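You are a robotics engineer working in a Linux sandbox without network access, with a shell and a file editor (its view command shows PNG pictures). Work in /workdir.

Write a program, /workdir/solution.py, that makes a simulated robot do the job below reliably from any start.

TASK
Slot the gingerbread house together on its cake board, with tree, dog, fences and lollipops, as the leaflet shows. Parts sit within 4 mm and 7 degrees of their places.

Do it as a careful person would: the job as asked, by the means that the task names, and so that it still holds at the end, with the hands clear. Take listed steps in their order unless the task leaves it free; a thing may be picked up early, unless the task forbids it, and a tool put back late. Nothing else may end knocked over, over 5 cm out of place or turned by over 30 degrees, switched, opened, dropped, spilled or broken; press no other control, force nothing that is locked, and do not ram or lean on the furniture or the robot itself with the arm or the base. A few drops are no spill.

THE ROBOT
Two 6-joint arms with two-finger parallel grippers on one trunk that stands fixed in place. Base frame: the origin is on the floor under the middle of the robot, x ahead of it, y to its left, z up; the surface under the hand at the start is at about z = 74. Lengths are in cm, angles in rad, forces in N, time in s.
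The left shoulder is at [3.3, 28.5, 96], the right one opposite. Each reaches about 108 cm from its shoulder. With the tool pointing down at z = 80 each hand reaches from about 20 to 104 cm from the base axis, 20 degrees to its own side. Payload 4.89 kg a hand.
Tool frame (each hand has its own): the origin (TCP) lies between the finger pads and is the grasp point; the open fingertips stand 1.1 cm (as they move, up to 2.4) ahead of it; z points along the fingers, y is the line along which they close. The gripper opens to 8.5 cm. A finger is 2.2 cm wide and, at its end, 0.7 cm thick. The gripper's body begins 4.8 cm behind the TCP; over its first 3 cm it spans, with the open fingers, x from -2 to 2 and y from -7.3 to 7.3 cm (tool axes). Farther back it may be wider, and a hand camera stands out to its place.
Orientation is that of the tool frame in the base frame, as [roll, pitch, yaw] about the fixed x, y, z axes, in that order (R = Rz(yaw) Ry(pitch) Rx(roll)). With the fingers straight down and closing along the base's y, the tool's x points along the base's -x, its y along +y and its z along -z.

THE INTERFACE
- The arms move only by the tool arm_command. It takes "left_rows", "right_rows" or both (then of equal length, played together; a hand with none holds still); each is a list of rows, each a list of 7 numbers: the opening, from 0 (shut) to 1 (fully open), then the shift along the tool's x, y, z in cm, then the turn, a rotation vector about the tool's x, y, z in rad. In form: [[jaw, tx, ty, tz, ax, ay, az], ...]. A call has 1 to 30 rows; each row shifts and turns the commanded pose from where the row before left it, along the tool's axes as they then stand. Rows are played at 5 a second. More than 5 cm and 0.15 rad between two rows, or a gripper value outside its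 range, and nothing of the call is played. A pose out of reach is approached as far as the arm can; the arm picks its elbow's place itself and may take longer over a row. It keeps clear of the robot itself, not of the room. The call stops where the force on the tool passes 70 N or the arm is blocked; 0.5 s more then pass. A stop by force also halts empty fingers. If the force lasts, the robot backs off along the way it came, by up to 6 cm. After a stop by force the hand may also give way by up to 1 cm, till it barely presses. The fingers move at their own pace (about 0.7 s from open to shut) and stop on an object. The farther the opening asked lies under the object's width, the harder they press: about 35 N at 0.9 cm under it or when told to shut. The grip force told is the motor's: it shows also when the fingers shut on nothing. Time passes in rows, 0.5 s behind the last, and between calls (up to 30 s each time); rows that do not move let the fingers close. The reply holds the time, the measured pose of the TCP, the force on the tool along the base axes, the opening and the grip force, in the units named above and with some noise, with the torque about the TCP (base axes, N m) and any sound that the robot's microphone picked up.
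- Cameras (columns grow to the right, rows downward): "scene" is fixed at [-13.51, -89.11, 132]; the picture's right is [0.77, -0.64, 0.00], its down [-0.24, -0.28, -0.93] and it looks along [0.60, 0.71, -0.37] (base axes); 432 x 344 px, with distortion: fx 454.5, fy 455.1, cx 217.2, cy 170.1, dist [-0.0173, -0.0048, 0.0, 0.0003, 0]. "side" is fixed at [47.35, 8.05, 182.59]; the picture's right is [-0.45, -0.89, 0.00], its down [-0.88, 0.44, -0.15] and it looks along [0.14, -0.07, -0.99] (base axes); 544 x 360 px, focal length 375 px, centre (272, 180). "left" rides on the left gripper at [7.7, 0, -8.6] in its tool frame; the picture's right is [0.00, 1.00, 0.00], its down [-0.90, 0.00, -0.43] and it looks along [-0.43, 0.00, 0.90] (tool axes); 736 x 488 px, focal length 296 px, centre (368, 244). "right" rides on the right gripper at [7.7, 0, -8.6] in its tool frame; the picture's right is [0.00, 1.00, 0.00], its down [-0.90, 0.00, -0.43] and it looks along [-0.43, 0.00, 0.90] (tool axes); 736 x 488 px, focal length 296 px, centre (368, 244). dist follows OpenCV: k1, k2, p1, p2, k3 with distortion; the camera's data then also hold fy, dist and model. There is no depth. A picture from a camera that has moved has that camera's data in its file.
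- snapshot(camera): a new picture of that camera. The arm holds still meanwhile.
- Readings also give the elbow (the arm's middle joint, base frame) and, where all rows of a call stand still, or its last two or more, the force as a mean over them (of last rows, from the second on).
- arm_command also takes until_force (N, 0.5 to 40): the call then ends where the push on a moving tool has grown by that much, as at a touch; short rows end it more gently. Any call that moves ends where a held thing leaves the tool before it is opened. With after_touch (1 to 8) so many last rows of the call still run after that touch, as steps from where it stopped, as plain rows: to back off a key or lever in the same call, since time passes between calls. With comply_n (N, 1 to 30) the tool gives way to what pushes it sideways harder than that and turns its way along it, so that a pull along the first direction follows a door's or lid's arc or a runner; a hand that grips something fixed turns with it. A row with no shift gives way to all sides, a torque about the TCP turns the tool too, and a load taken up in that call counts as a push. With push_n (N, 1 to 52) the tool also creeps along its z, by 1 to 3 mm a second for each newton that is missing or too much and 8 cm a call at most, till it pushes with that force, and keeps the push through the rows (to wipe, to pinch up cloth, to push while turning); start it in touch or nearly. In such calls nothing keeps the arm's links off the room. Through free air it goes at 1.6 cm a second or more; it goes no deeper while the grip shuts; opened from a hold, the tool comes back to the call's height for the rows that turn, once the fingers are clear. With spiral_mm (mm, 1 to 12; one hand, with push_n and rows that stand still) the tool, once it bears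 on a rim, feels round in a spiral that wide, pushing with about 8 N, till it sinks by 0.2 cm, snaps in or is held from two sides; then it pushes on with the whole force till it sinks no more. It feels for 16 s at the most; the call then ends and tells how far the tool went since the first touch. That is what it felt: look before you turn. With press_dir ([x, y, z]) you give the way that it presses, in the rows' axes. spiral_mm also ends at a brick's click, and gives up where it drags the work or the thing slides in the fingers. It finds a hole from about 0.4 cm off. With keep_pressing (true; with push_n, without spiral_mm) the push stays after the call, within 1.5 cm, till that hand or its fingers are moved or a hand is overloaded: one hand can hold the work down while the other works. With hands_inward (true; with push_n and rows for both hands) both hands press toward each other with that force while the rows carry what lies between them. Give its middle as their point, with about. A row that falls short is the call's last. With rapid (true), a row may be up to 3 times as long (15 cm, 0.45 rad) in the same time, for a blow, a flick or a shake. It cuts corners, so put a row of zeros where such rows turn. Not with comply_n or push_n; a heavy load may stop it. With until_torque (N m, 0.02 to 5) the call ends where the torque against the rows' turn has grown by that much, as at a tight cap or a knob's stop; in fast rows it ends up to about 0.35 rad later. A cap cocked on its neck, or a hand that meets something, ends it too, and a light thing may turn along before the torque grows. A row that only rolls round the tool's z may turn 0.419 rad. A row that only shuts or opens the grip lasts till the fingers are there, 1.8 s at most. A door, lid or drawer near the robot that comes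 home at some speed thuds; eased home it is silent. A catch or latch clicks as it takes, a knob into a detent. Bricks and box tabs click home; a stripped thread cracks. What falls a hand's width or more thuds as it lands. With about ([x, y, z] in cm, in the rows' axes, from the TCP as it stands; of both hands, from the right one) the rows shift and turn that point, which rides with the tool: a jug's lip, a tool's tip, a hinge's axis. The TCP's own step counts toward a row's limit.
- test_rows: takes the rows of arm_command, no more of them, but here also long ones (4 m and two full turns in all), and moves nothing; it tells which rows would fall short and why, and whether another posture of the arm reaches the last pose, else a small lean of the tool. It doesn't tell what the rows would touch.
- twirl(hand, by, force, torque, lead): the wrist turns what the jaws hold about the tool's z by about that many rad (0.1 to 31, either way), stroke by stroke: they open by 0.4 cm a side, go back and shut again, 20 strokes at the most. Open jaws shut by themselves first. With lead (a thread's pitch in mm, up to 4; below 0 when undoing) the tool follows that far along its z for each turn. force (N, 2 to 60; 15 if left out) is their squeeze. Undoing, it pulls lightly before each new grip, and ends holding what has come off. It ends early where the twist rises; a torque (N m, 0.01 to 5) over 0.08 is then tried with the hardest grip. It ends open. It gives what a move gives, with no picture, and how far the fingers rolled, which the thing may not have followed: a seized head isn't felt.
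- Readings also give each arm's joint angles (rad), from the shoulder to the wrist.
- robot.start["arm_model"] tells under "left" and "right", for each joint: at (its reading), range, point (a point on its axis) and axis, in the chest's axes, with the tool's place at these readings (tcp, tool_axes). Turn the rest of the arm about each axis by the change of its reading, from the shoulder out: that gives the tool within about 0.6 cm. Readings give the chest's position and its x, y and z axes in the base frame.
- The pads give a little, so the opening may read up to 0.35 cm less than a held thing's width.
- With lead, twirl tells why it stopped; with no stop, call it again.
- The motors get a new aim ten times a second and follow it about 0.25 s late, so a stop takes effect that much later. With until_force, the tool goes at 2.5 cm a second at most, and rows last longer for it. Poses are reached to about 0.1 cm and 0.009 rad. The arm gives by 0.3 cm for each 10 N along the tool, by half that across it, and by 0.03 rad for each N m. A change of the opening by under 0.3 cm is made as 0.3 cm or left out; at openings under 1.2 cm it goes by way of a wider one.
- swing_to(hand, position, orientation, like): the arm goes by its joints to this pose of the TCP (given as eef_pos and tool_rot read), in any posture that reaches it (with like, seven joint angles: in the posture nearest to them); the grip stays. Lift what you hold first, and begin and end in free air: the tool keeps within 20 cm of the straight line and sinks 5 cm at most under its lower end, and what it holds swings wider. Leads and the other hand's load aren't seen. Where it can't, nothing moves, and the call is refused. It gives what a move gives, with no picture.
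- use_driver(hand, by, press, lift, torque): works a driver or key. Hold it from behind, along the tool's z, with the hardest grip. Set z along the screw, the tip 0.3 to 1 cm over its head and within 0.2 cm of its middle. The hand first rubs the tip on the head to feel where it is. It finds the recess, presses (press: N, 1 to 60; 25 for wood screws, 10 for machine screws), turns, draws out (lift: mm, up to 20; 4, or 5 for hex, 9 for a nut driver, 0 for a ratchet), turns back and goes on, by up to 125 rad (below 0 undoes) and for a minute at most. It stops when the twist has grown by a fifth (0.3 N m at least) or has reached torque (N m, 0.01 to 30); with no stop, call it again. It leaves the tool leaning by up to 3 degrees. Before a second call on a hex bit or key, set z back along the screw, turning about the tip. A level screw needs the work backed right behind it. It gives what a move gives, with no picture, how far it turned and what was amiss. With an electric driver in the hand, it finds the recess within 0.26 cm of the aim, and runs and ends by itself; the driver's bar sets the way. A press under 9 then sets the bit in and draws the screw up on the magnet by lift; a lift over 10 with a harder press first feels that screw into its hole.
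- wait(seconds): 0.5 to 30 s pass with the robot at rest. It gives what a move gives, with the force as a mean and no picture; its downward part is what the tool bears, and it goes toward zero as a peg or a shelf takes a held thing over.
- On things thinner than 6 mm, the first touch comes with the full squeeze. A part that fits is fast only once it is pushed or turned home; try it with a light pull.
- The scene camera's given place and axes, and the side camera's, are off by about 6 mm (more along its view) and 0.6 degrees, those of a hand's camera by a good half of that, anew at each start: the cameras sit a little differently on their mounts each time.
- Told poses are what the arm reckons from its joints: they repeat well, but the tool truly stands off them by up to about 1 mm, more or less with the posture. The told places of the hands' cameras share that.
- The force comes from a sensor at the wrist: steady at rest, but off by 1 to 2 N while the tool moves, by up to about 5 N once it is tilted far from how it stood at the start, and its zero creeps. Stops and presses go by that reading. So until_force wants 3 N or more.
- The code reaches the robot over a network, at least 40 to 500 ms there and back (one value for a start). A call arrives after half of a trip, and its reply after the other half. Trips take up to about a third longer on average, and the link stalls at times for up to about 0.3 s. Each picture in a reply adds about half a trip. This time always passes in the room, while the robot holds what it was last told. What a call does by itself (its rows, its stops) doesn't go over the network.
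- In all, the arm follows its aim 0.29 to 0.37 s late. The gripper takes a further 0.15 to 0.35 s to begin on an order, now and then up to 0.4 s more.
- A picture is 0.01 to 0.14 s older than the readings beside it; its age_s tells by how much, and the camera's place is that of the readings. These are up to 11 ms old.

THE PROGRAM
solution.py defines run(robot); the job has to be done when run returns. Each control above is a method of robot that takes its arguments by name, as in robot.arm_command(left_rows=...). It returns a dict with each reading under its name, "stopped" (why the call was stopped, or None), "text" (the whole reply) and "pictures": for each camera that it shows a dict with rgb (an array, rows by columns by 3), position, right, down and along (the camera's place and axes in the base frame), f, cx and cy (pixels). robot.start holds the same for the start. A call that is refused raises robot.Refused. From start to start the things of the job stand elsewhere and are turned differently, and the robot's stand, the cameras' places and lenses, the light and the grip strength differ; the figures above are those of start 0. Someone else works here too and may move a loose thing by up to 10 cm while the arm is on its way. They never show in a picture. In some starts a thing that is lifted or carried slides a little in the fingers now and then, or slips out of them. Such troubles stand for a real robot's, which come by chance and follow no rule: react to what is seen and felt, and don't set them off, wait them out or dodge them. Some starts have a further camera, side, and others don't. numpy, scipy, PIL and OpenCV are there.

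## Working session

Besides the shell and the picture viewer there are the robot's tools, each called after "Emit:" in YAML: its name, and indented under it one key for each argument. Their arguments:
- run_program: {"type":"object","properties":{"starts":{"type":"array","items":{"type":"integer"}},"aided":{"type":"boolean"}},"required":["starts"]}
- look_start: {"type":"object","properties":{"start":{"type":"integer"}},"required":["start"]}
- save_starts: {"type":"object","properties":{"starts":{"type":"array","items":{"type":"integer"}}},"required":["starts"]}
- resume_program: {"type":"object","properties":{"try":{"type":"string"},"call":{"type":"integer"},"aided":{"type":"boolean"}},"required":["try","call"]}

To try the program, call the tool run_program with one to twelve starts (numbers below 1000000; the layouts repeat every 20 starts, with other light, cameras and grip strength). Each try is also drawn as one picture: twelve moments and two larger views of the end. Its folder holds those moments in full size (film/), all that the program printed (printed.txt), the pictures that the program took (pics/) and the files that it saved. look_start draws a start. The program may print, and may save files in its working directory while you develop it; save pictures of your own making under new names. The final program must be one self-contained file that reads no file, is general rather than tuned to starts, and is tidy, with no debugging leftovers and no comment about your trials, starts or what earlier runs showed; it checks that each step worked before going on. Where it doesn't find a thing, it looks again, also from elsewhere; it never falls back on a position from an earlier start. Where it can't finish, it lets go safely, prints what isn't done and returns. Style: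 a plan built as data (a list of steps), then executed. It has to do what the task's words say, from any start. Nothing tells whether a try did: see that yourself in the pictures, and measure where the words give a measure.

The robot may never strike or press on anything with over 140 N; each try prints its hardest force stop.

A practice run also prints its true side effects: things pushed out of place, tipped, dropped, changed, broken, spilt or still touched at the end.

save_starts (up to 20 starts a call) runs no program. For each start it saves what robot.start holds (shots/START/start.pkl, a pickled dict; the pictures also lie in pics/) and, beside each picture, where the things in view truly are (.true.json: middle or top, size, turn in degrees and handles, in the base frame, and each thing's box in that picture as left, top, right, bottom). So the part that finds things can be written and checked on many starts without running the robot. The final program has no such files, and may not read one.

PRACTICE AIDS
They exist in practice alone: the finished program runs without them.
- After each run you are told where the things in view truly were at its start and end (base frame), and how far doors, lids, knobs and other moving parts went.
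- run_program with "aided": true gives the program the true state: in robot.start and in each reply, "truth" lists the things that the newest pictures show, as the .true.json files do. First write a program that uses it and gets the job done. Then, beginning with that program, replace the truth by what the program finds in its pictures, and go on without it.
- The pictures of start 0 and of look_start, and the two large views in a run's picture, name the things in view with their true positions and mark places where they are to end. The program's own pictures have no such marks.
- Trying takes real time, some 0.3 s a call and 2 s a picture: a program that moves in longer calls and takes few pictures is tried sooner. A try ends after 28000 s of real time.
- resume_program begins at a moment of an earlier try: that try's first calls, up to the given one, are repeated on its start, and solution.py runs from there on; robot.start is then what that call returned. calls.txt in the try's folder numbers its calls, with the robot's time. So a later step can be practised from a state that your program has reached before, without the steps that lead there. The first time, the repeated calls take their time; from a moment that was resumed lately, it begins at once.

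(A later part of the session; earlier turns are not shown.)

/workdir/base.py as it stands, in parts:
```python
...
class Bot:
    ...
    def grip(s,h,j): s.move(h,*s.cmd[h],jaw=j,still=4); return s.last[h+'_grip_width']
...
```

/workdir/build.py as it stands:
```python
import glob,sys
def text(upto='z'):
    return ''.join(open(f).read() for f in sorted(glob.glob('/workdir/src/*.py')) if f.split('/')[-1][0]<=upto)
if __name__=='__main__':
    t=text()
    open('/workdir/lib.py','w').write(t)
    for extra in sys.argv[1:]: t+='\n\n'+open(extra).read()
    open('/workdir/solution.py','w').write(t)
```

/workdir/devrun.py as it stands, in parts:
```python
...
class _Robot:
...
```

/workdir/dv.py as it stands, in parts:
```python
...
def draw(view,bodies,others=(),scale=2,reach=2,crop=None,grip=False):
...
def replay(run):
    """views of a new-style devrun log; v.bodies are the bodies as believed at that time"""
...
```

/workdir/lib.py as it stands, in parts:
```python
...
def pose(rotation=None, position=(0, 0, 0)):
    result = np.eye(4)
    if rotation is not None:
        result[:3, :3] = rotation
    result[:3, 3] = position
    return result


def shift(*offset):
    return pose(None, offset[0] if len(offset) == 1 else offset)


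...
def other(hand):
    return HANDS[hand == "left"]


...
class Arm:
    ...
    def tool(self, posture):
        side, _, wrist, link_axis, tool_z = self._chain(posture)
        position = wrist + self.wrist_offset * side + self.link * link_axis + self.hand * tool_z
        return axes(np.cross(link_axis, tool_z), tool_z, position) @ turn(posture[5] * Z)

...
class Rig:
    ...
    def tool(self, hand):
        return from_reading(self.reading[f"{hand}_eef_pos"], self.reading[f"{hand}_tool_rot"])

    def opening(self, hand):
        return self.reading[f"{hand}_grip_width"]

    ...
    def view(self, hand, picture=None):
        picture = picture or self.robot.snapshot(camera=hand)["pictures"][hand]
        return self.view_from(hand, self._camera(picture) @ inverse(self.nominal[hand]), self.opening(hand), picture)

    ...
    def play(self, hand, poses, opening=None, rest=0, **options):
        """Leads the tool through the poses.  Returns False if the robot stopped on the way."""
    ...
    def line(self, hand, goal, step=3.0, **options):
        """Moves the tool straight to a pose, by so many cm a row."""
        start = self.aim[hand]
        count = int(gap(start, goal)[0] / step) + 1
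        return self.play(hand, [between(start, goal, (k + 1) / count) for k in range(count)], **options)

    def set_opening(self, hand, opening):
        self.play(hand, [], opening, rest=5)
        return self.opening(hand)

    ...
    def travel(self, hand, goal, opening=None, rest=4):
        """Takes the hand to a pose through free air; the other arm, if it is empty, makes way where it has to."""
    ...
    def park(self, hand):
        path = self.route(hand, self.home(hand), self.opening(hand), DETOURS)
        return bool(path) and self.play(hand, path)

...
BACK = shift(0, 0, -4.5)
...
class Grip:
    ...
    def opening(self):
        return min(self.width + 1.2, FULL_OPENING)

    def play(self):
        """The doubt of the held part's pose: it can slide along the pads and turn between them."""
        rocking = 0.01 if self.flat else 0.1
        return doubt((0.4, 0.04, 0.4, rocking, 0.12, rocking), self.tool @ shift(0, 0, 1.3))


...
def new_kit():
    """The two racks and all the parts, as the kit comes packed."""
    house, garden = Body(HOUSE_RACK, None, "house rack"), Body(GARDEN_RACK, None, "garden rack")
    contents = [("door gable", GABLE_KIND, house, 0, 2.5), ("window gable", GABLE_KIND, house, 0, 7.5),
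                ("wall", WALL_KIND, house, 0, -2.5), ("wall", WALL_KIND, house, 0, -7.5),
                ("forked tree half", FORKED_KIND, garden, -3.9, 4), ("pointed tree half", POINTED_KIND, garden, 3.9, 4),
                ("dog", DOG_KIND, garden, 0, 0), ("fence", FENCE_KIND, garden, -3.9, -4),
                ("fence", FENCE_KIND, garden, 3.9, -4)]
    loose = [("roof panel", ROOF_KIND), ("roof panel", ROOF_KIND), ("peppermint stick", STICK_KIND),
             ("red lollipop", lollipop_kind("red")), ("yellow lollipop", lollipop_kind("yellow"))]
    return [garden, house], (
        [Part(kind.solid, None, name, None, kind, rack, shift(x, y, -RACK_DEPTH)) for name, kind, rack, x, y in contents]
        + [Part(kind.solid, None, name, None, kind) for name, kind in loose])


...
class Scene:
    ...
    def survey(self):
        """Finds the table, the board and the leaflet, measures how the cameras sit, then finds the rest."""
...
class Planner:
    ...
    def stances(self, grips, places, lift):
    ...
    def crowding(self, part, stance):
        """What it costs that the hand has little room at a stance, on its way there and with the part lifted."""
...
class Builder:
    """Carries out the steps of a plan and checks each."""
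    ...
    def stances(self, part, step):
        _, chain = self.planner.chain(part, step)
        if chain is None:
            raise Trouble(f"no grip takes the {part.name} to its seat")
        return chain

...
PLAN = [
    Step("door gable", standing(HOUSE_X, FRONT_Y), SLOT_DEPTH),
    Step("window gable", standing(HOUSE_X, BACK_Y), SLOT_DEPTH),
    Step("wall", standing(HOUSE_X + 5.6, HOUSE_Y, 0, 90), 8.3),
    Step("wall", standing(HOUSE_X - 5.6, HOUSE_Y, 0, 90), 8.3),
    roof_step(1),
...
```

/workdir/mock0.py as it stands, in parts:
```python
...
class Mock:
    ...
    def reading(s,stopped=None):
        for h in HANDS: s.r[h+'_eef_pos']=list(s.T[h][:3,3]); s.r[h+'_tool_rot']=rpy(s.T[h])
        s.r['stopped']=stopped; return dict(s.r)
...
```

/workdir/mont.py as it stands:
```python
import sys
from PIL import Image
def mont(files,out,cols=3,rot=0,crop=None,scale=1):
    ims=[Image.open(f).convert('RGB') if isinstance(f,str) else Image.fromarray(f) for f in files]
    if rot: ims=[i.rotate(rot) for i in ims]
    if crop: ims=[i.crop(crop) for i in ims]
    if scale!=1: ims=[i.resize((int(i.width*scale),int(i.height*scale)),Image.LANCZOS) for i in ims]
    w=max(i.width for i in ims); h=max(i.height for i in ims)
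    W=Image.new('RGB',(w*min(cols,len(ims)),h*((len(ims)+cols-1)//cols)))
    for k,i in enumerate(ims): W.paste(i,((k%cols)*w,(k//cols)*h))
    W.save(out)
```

View /workdir/pics/a.png

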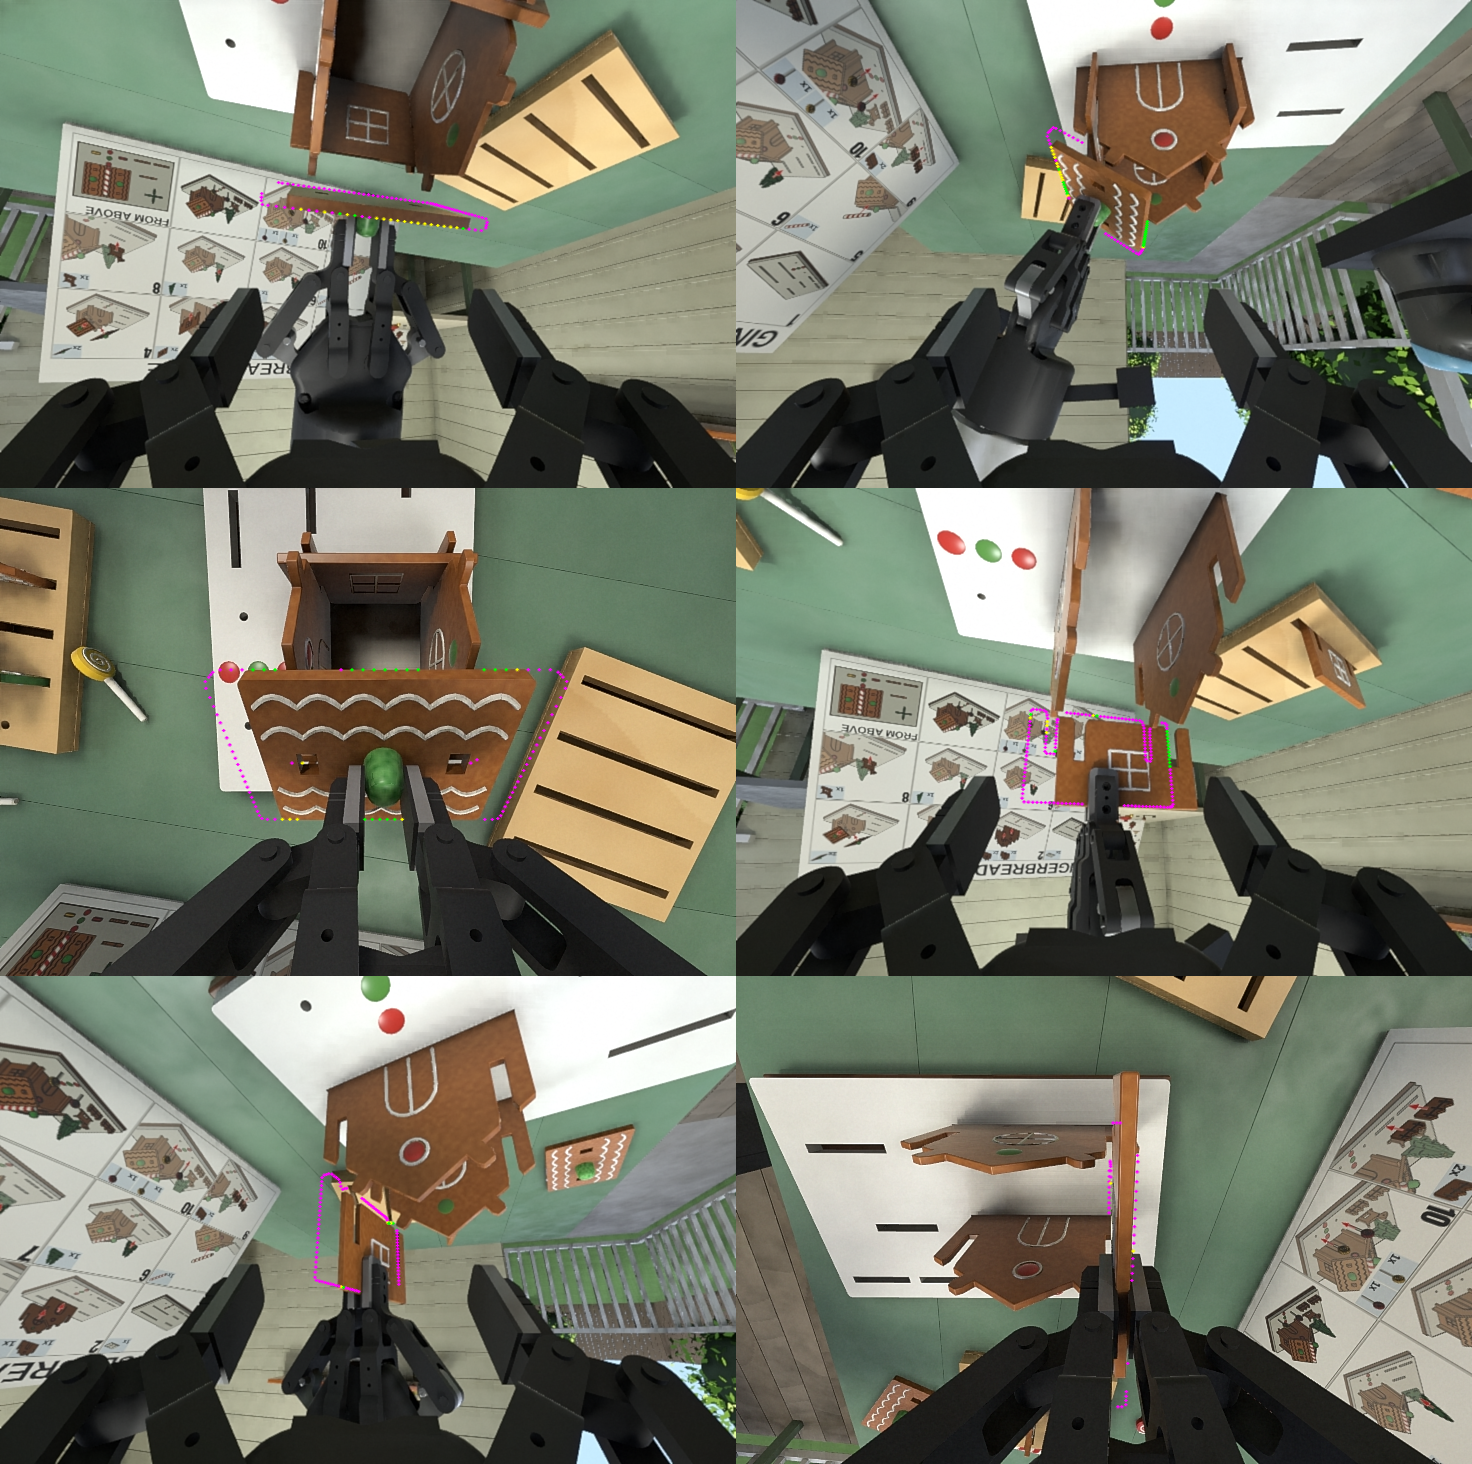

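```bash
cd /workdir && python3 - <<'EOF'
from dv import *
V,M=replay('013_start0')
for k in range(136,141):
    v=V[k]; print(k,v.log['call'],v.hand,v.tools['left'][:3,3],[(t['centre'],t['tilt'],t['yaw']) for t in v.log['truth'] if 'wall' in t['name']])
for k in range(164,172):
    v=V[k]; print(k,v.log['call'],v.hand,v.tools['left'][:3,3],[(t['centre'],t['tilt'],t['yaw'],t['size']) for t in v.log['truth'] if 'roof' in t['name']][:1])
ims=[]
for k in (164,165,166,169):
    v=V[k]; b=[b for b in v.bodies if b.name=='roof panel' and (b.hand or b.pose[1,3]>0)]; ims.append(draw(v,b,v.bodies,2,crop='auto'))
mont(ims,'pics/a.png',2)
EOF
```

```text
136 423 left [78.056 46.768 81.918] [([68.2, 39.0, 78.0], 0, -101.0), ([73.1, 38.1, 78.0], 0, -101.0)]
137 425 left [73.201 38.158 85.688] [([68.0, 38.7, 78.0], 0, -100.0), ([72.6, 36.0, 78.0], 0, -100.0)]
138 432 right [74.58 14.94 92.79] [([68.0, 38.7, 78.0], 0, -101.0), ([74.2, 17.1, 89.6], 0, 100.0)]
139 434 right [74.58 14.94 92.79] [([68.0, 38.7, 78.0], 0, -101.0), ([74.2, 17.1, 89.6], 0, 100.0)]
140 435 left [74.578 14.957 92.793] [([68.0, 38.7, 78.0], 0, -101.0), ([74.2, 17.1, 89.6], 0, 100.0)]
164 525 left [58.44  36.593 83.162] [([50.4, 34.9, 75.3], 0, -167.0, [8.6, 12.8, 2.6])]
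165 527 right [58.37 36.6  83.2 ] [([50.4, 34.9, 75.3], 0, -167.0, [8.6, 12.8, 2.6])]
166 530 left [49.378 34.726 81.802] [([50.4, 34.9, 75.3], 0, -167.0, [8.6, 12.8, 2.6])]
167 537 right [75.81 15.16 90.5 ] [([74.5, 14.9, 88.8], 35, -170.0, [8.6, 12.8, 2.6])]
168 539 right [75.81 15.17 90.49] [([74.5, 15.0, 88.8], 35, -170.0, [8.6, 12.8, 2.6])]
169 540 left [75.872 15.175 90.455] [([74.5, 15.0, 88.8], 35, -170.0, [8.6, 12.8, 2.6])]
170 544 right [75.81 15.18 90.49] [([74.5, 15.0, 88.8], 35, -170.0, [8.6, 12.8, 2.6])]
171 546 right [75.81 15.18 90.49] [([74.5, 15.0, 88.8], 35, -170.0, [8.6, 12.8, 2.6])]
```

View /workdir/pics/a.png

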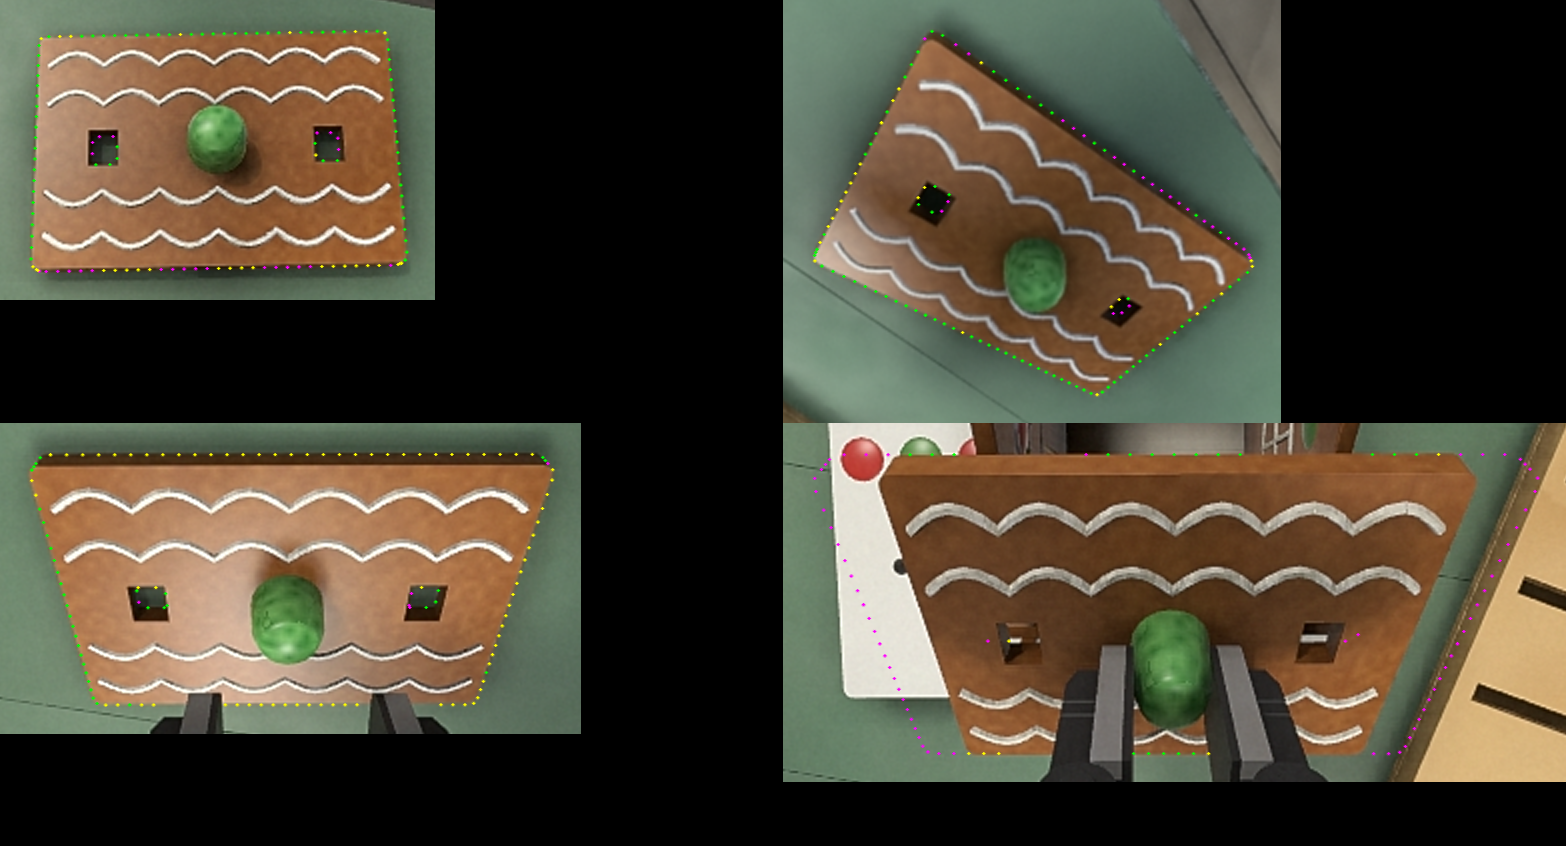

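```bash
cd /workdir && ls runs/013_start0/film | tail -4; cat runs/006_start0/printed.txt | head -30 | cut -c1-200; grep -n "set_opening\|grip\|jaw" runs/006_start0/solution.py | head -20; python3 - <<'EOF'
from dv import *
V,M=replay('013_start0')
ims=[]
for k in (25,38,59,75,131,149,161):
    v=V[k]; b=[b for b in v.bodies if b.hand]; ims.append(draw(v,b,v.bodies,4,crop=(340,20,396,300)))
mont(ims,'pics/a.png',7)
EOF
```

```text
08_967s.png
09_1134s.png
10_1325s.png
11_1494s.png
door gable 0.49 32.6 [0.5, -0.1, 0.2]
0.49
[-0.2, -0.1, 2.2] [-0.03 -0.03  0.08]
window gable 0.42 32.4 [0.3, 0.0, 0.1]
0.42
[0.1, 0.1, -0.4] [-0.03  0.02 -0.03]
gingerbread wall 0.57 32.8 [0.4, -0.3, 0.3]
0.57
[0.2, -0.1, 0.3] [ 0.    0.05 -0.06]
forked tree half 0.46 32.6 [0.1, -0.3, 0.1]
0.46
[0.0, -1.0, -0.6] [0.03 0.05 0.01]
pointed tree half 0.53 32.6 [0.2, -0.5, 0.1]
0.53
[0.4, -0.1, 0.1] [-0.04  0.06 -0.04]
gingerbread dog 0.61 34.0 [0.3, -0.9, 0.0]
0.61
[0.0, -0.7, 0.2] [-0.01  0.08  0.  ]
gingerbread fence 0.49 32.6 [0.3, -0.3, 0.1]
0.49
[0.5, -0.2, -0.2] [-0.03  0.07 -0.03]
15:        s.r=robot; s.last=robot.start; s.jaw={'left':1.,'right':1.}
16:        s.cmd={h:s.pose(h) for h in s.jaw}; s.log=[]
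18:    def rows(s,h,p,R,jaw=None,step=4.,ang=.13):
20:        if jaw is not None: s.jaw[h]=jaw
26:            out.append([s.jaw[h],*(Ri.T@(np.array(p)-p0)/n),*(w/n)])
28:    def move(s,h,p,R=None,jaw=None,step=4.,still=1,**k):
31:        rows=s.rows(h,p,R,jaw,step)+[[s.jaw[h],0,0,0,0,0,0]]*still
39:    def grip(s,h,j): s.move(h,*s.cmd[h],jaw=j,still=4); return s.last[h+'_grip_width']
64:        b.move(h,[c[0],c[1],100],R,jaw=.3); b.move(h,g+[0,0,5]); b.snap(h,t['name']+' above')
65:        b.move(h,g,step=1); print(t['name'],b.grip(h,0),b.last[h+'_grasp_force'],b.last[h+'_contact_force'])
68:        b.move(h,P,DOWN); print(b.last[h+'_grip_width'])
74:        b.grip(h,.3); b.move(h,[c[0],c[1],102])
```

View /workdir/pics/a.png

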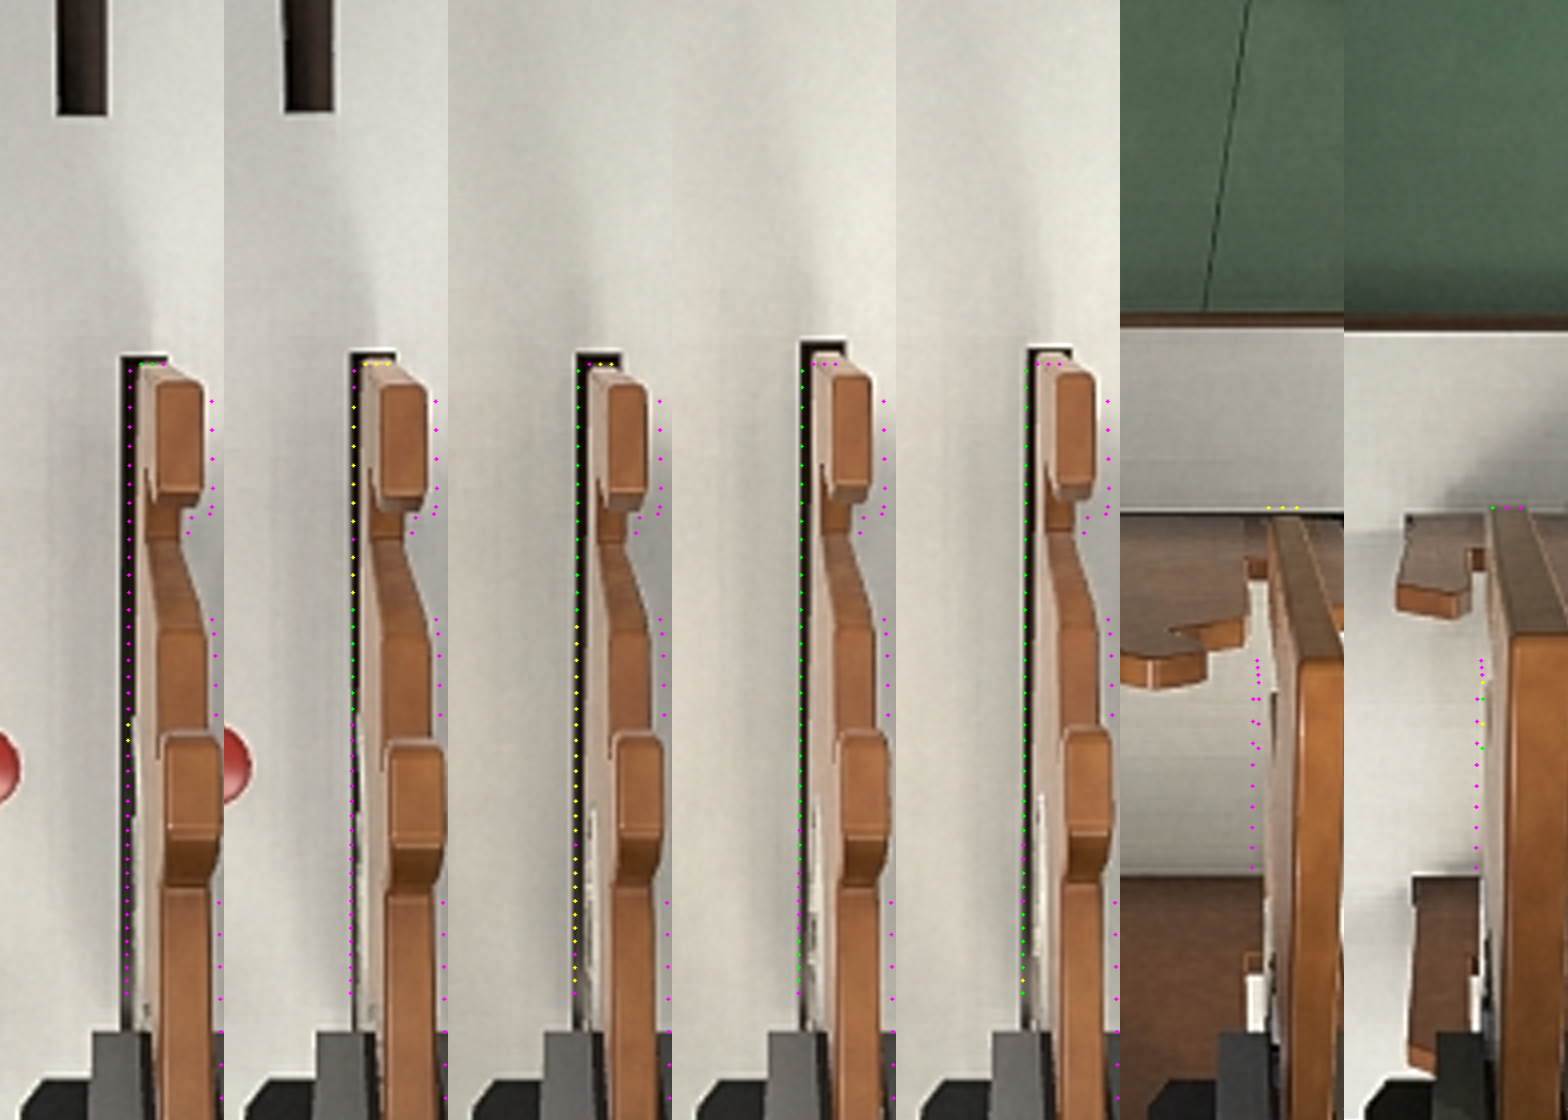

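```bash
cd /workdir && cat runs/009_start0/printed.txt | grep -v "^ " | cut -c1-120 | head -20; python3 - <<'EOF'
from dv import *
V,M=replay('013_start0')
ims=[]
for k,n in ((22,'door gable'),(35,'door gable'),(48,'door gable'),(56,'window gable'),(72,'window gable'),(94,'window gable'),(128,'window gable')):
    v=V[k]; b=[b for b in v.bodies if b.name==n]; ims.append(draw(v,b,v.bodies,4,crop=(340,60,400,290)))
mont(ims,'pics/a.png',7)
from PIL import Image
a=Image.open('runs/013_start0/film/11_1494s.png'); print(a.size)
EOF
```

```text
[(array([-0.199,  0.221,  1.488,  1.571,  1.57 , -0.198]), (np.float64(1.5888218580782548e-14), np.float64(4.58560927391
cal 1.0 [63.72  10.184 76.463  0.    -0.     0.161] [-0.636 -0.154  0.103 -0.004 -0.001 -0.   ]
door gable pick 0.9019607843137255 [77.983 37.145 74.487 -0.001  0.002 -1.756]
0.49 [-0.1  0.1  0.8]
in hand [ 0.043  0.05   0.027  0.003 -0.003 -0.   ]
hover 0.36 75 [ 0.041  0.092  0.027 -0.    -0.003  0.   ] 1.0 [63.753 10.237 76.46   0.001 -0.002  0.161]
1, -0.0001, 1.0]]
stopped in row 5 (left hand): it sank and bears again, or is held from two sides; the commanded pose is now the measured
after 0.5098039215686274 [ 0.033  0.092  0.239  0.     0.002 -0.006] [63.726 10.2   76.432  0.001 -0.001  0.161]
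[('cake board', [63.7, 10.2, 75.3], 0), ('window gable', [82.9, 36.2, 81.1], 0), ('door gable', [69.8, 10.0, 81.8], 0), 
window gable pick 0.9019607843137255 [82.873 36.136 74.482 -0.002  0.004 -1.757]
0.42 [-0.2 -0.5  0.2]
in hand [-0.032 -0.018  0.032 -0.001  0.002  0.004]
hover 0.3924050632911392 79 [-0.025  0.069  0.024 -0.006  0.003  0.002] 1.0 [63.704 10.195 76.452  0.    -0.001  0.162]
1, -0.0001, 1.0]]
after 0.4864864864864865 [ 0.053  0.055  0.152 -0.008  0.011 -0.024] [63.711 10.223 76.465 -0.    -0.     0.159]
[('cake board', [63.7, 10.2, 75.3], 0), ('window gable', [68.5, 17.8, 81.8], 0), ('door gable', [69.8, 10.0, 81.8], 0), 
wall0 pick 0.8026315789473685 [68.138 39.015 74.496 -0.002  0.002 -1.758]
0.57 [0.4 0.2 0.3]
in hand [-0.054 -0.048  0.026 -0.001  0.003  0.006]
(640, 400)
```

View /workdir/pics/a.png

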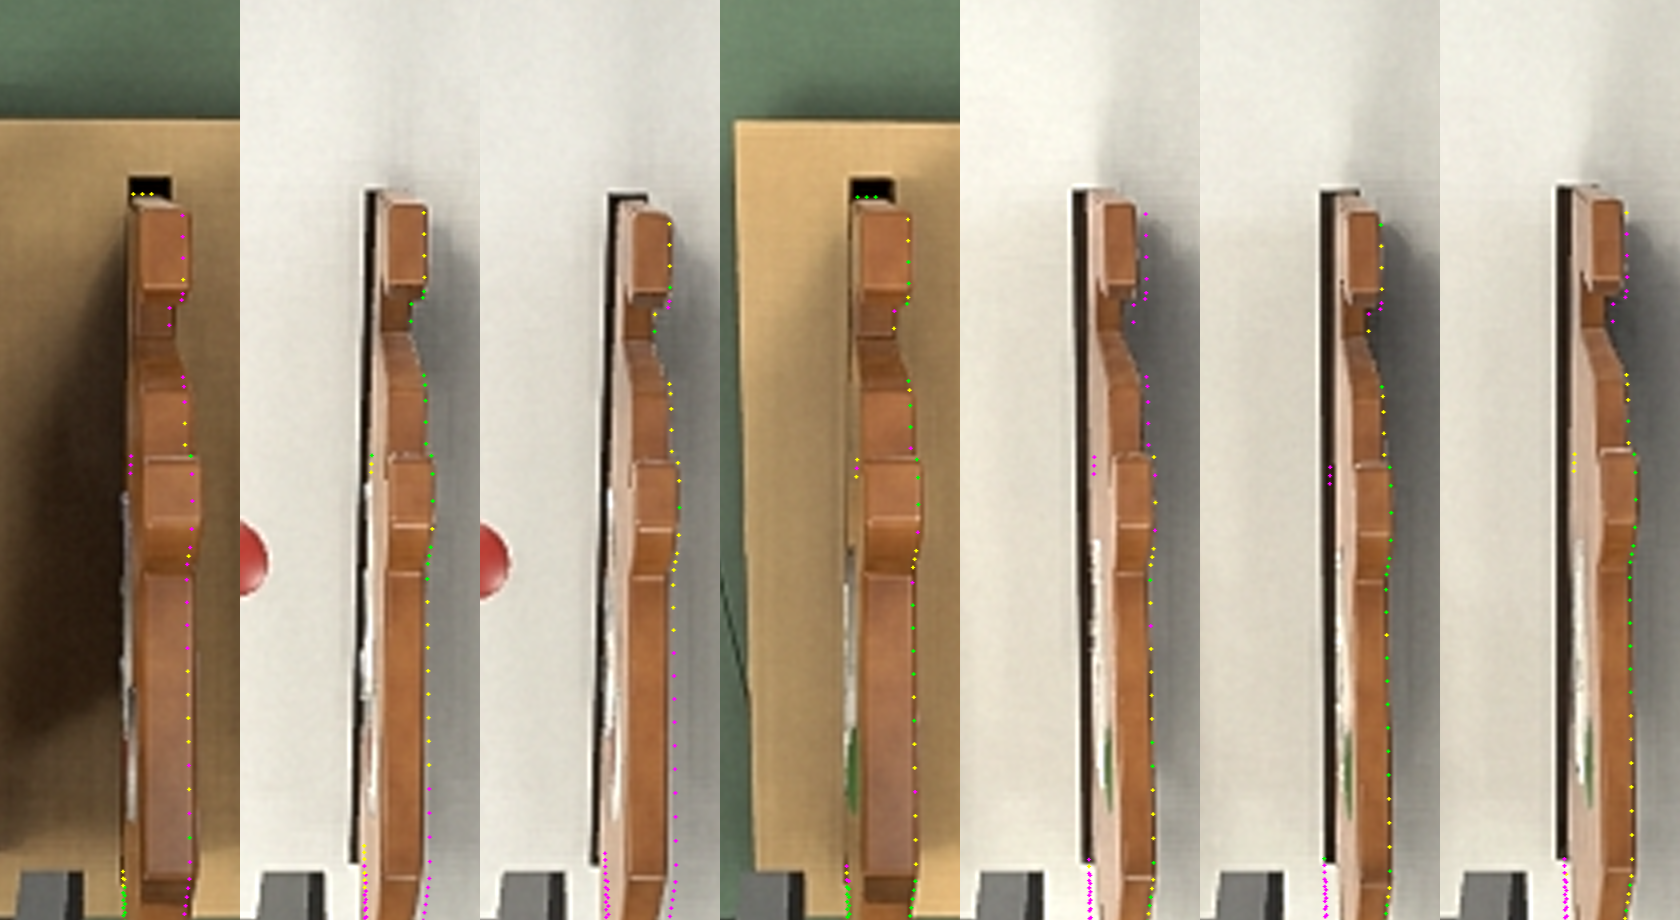

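```bash
cd /workdir && cat > exp3.py <<'EOF'
def run(robot):
    try: main(_Robot(robot))
    finally: _pk.dump(_LOG,open('log.pkl','wb'))
def main(robot):
    b=Builder(robot,PLAN); r=b.rig; sc=b.scene; sc.survey()
    def part(n,k=0): return [p for p in sc.parts if p.name==n][k]
    def go(p,h,width,cost=9):
        S=[s for s in b.planner.stances(p.kind.grips,[p.pose],3*Z) if s.hand==h and abs(s.grip.width-width)<.01 and b.planner.crowding(p,s)<9][0]
        r.park(other(h)); r.travel(h,shift(0,0,9)@S.tool@BACK,S.grip.opening); r.line(h,S.tool@BACK,1); r.line(h,S.tool,.5,rest=2,until_force=5); r.view(h); return S
    def test(p,h,width,orders,hold=0):
        S=go(p,h,width); out=[]
        for o in orders:
            r.set_opening(h,o); a=(r.opening(h),r.reading[h+'_grasp_force'])
            r.play(h,[],rest=10); c=(r.opening(h),r.reading[h+'_grasp_force'])
            for _ in range(hold): r.play(h,[],rest=30)
            d=(r.opening(h),r.reading[h+'_grasp_force']) if hold else ''
            r.set_opening(h,S.grip.opening); r.view(h)
            out.append(f'{o}:{a}{c if c!=a else ""}{d}>{r.opening(h)}')
        print(p.name,len(_LOG)-len(orders)-1,*out)
        r.line(h,shift(0,0,9)@S.tool@BACK,1)
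    test(part('door gable'),'left',.7,(.9,.8,.75,.7,.66,.62,.58,.54,.5))
    test(part('window gable'),'left',.7,(.66,)*6)
    test(part('wall'),'left',.7,(.6,),10)
    roof=[p for p in sc.parts if p.name=='roof panel' and p.pose[1,3]>0][0]
    test(roof,'left',2.0,(2.3,2.2,2.1,2.05,2.0,1.95,1.9,1.85))
    test(part('forked tree half'),'right',.7,(.8,.75,.7,.66,.62,.58))
    test(part('peppermint stick'),'right',1.4,(1.5,1.4,1.35,1.3,1.2,1.0,.4))
    test(part('red lollipop'),'right',3.0,(3.1,3.0,2.95,2.9,2.8,2.6,2.0))
EOF
python3 build.py devrun.py exp3.py
```

```text
(no output)
```

Emit:
run_program:
  starts: [0]
  aided: true

```text
start 0: the program crashed; ended at 479 s after 204 calls; force stops 0; side effects: none; picture: runs/014_start0/film.png
truly, at the start (base frame, cm): cake board middle [63.7, 10.2, 75.3], turned 9.0 degrees; window gable middle [82.9, 36.2, 81.1], turned -101.0 degrees; door gable middle [78.0, 37.2, 81.1], turned -101.0 degrees; gingerbread wall middle [68.2, 39.0, 78.0], turned -101.0 degrees; gingerbread wall middle [73.1, 38.1, 78.0], turned -101.0 degrees; roof panel middle [50.4, 34.9, 75.3], turned -167.0 degrees; roof panel middle [51.8, -26.2, 75.3], turned 152.0 degrees; peppermint stick middle [69.6, -30.9, 74.7], turned -101.0 degrees; forked tree half middle [74.5, -16.6, 78.7], turned -90.0 degrees; pointed tree half middle [74.5, -24.4, 79.2], turned -90.0 degrees; gingerbread dog middle [70.5, -20.3, 77.8], turned -90.0 degrees; gingerbread fence middle [66.5, -16.6, 76.7], turned -90.0 degrees; gingerbread fence middle [66.5, -24.4, 76.7], turned -90.0 degrees; red lollipop middle [86.7, -20.6, 74.5], turned 9.0 degrees; yellow lollipop middle [73.9, -8.4, 75.0], turned 42.0 degrees; biscuit rack middle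 [70.5, -20.5, 75.0], turned -90.0 degrees
truly, at the end (base frame, cm): cake board middle [63.7, 10.2, 75.3], turned 9.0 degrees; window gable middle [82.9, 36.2, 81.1], turned -101.0 degrees; door gable middle [78.0, 37.2, 81.1], turned -101.0 degrees; gingerbread wall middle [68.2, 39.0, 78.0], turned -101.0 degrees; gingerbread wall middle [73.1, 38.1, 78.0], turned -101.0 degrees; roof panel middle [50.4, 35.0, 75.3], turned -167.0 degrees; roof panel middle [51.8, -26.2, 75.3], turned 152.0 degrees; peppermint stick middle [69.6, -30.9, 74.7], turned -101.0 degrees; forked tree half middle [74.5, -16.6, 78.7], turned -90.0 degrees; pointed tree half middle [74.5, -24.4, 79.2], turned -90.0 degrees; gingerbread dog middle [70.5, -20.3, 77.8], turned -90.0 degrees; gingerbread fence middle [66.5, -16.6, 76.7], turned -90.0 degrees; gingerbread fence middle [66.5, -24.4, 76.7], turned -90.0 degrees; red lollipop middle [86.7, -20.6, 74.5], turned 9.0 degrees; yellow lollipop middle [73.9, -8.4, 75.0], turned 42.0 degrees; biscuit rack middle [70.5, -20.5, 75.0], turned -90.0 degrees
door gable 20 0.9:(0.84, 0.0)(0.84, 0.1)>1.94 0.8:(0.87, 0.1)(0.87, 0.2)>1.86 0.75:(0.76, 0.1)>1.86 0.7:(0.76, 0.0)>1.98 0.66:(0.72, 0.1)>1.94 0.62:(0.68, 1.7)(0.68, 1.6)>1.86 0.58:(0.68, 2.9)(0.68, 3.6)>1.86 0.54:(0.68, 4.2)(0.68, 3.2)>1.86 0.5:(0.68, 4.4)(0.68, 4.2)>1.82
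window gable 30 0.66:(0.72, 0.1)(0.72, 0.0)>1.94 0.66:(0.68, 0.9)(0.68, 1.0)>1.86 0.66:(0.68, 2.6)(0.68, 3.0)>1.86 0.66:(0.76, 0.0)>1.98 0.66:(0.72, 0.0)(0.72, 0.1)>1.94 0.66:(0.68, 2.3)(0.68, 2.5)>1.86
wall 37 0.6:(0.68, 3.4)(0.68, 3.8)(0.68, 3.8)>1.86
roof panel 39 2.3:(2.28, 0.0)>3.15 2.2:(2.17, 0.0)>3.15 2.1:(2.09, 0.1)(2.09, 0.7)>3.15 2.05:(2.09, 0.0)(2.09, 0.1)>3.15 2.0:(2.05, 1.4)>3.19 1.95:(2.05, 2.4)(2.05, 2.2)>3.19 1.9:(2.01, 2.7)(2.01, 3.3)>3.19 1.85:(2.01, 2.9)(2.01, 3.0)>3.15
forked tree half 48 0.8:(0.84, 0.0)>1.94 0.75:(0.68, 1.2)(0.68, 1.5)>1.86 0.7:(0.68, 2.5)(0.68, 2.8)>1.86 0.66:(0.68, 3.2)(0.68, 3.8)>1.86 0.62:(0.68, 3.6)(0.68, 4.2)>1.86 0.58:(0.68, 4.6)(0.68, 4.4)>1.86
Traceback (most recent call last):
  File "solution.py", line 2069, in run
    try: main(_Robot(robot))
         ~~~~^^^^^^^^^^^^^^^
  File "solution.py", line 2094, in main
    test(part('peppermint stick'),'right',1.4,(1.5,1.4,1.35,1.3,1.2,1.0,.4))
    ~~~~^^^^^^^^^^^^^^^^^^^^^^^^^^^^^^^^^^^^^^^^^^^^^^^^^^^^^^^^^^^^^^^^^^^^
  File "solution.py", line 2078, in test
    S=go(p,h,width); out=[]
  File "solution.py", line 2075, in go
    S=[s for s in b.planner.stances(p.kind.grips,[p.pose],3*Z) if s.hand==h and abs(s.grip.width-width)<.01 and b.planner.crowding(p,s)<9][0]
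      ~~~~~~~~~~~~~~~~~~~~~~~~~~~~~~~~~~~~~~~~~~~~~~~~~~~~~~~~~~~~~~~~~~~~~~~~~~~~~~~~~~~~~~~~~~~~~~~~~~~~~~~~~~~~~~~~~~~~~~~~~~~~~~~~~~~~^^^
IndexError: list index out of range
```

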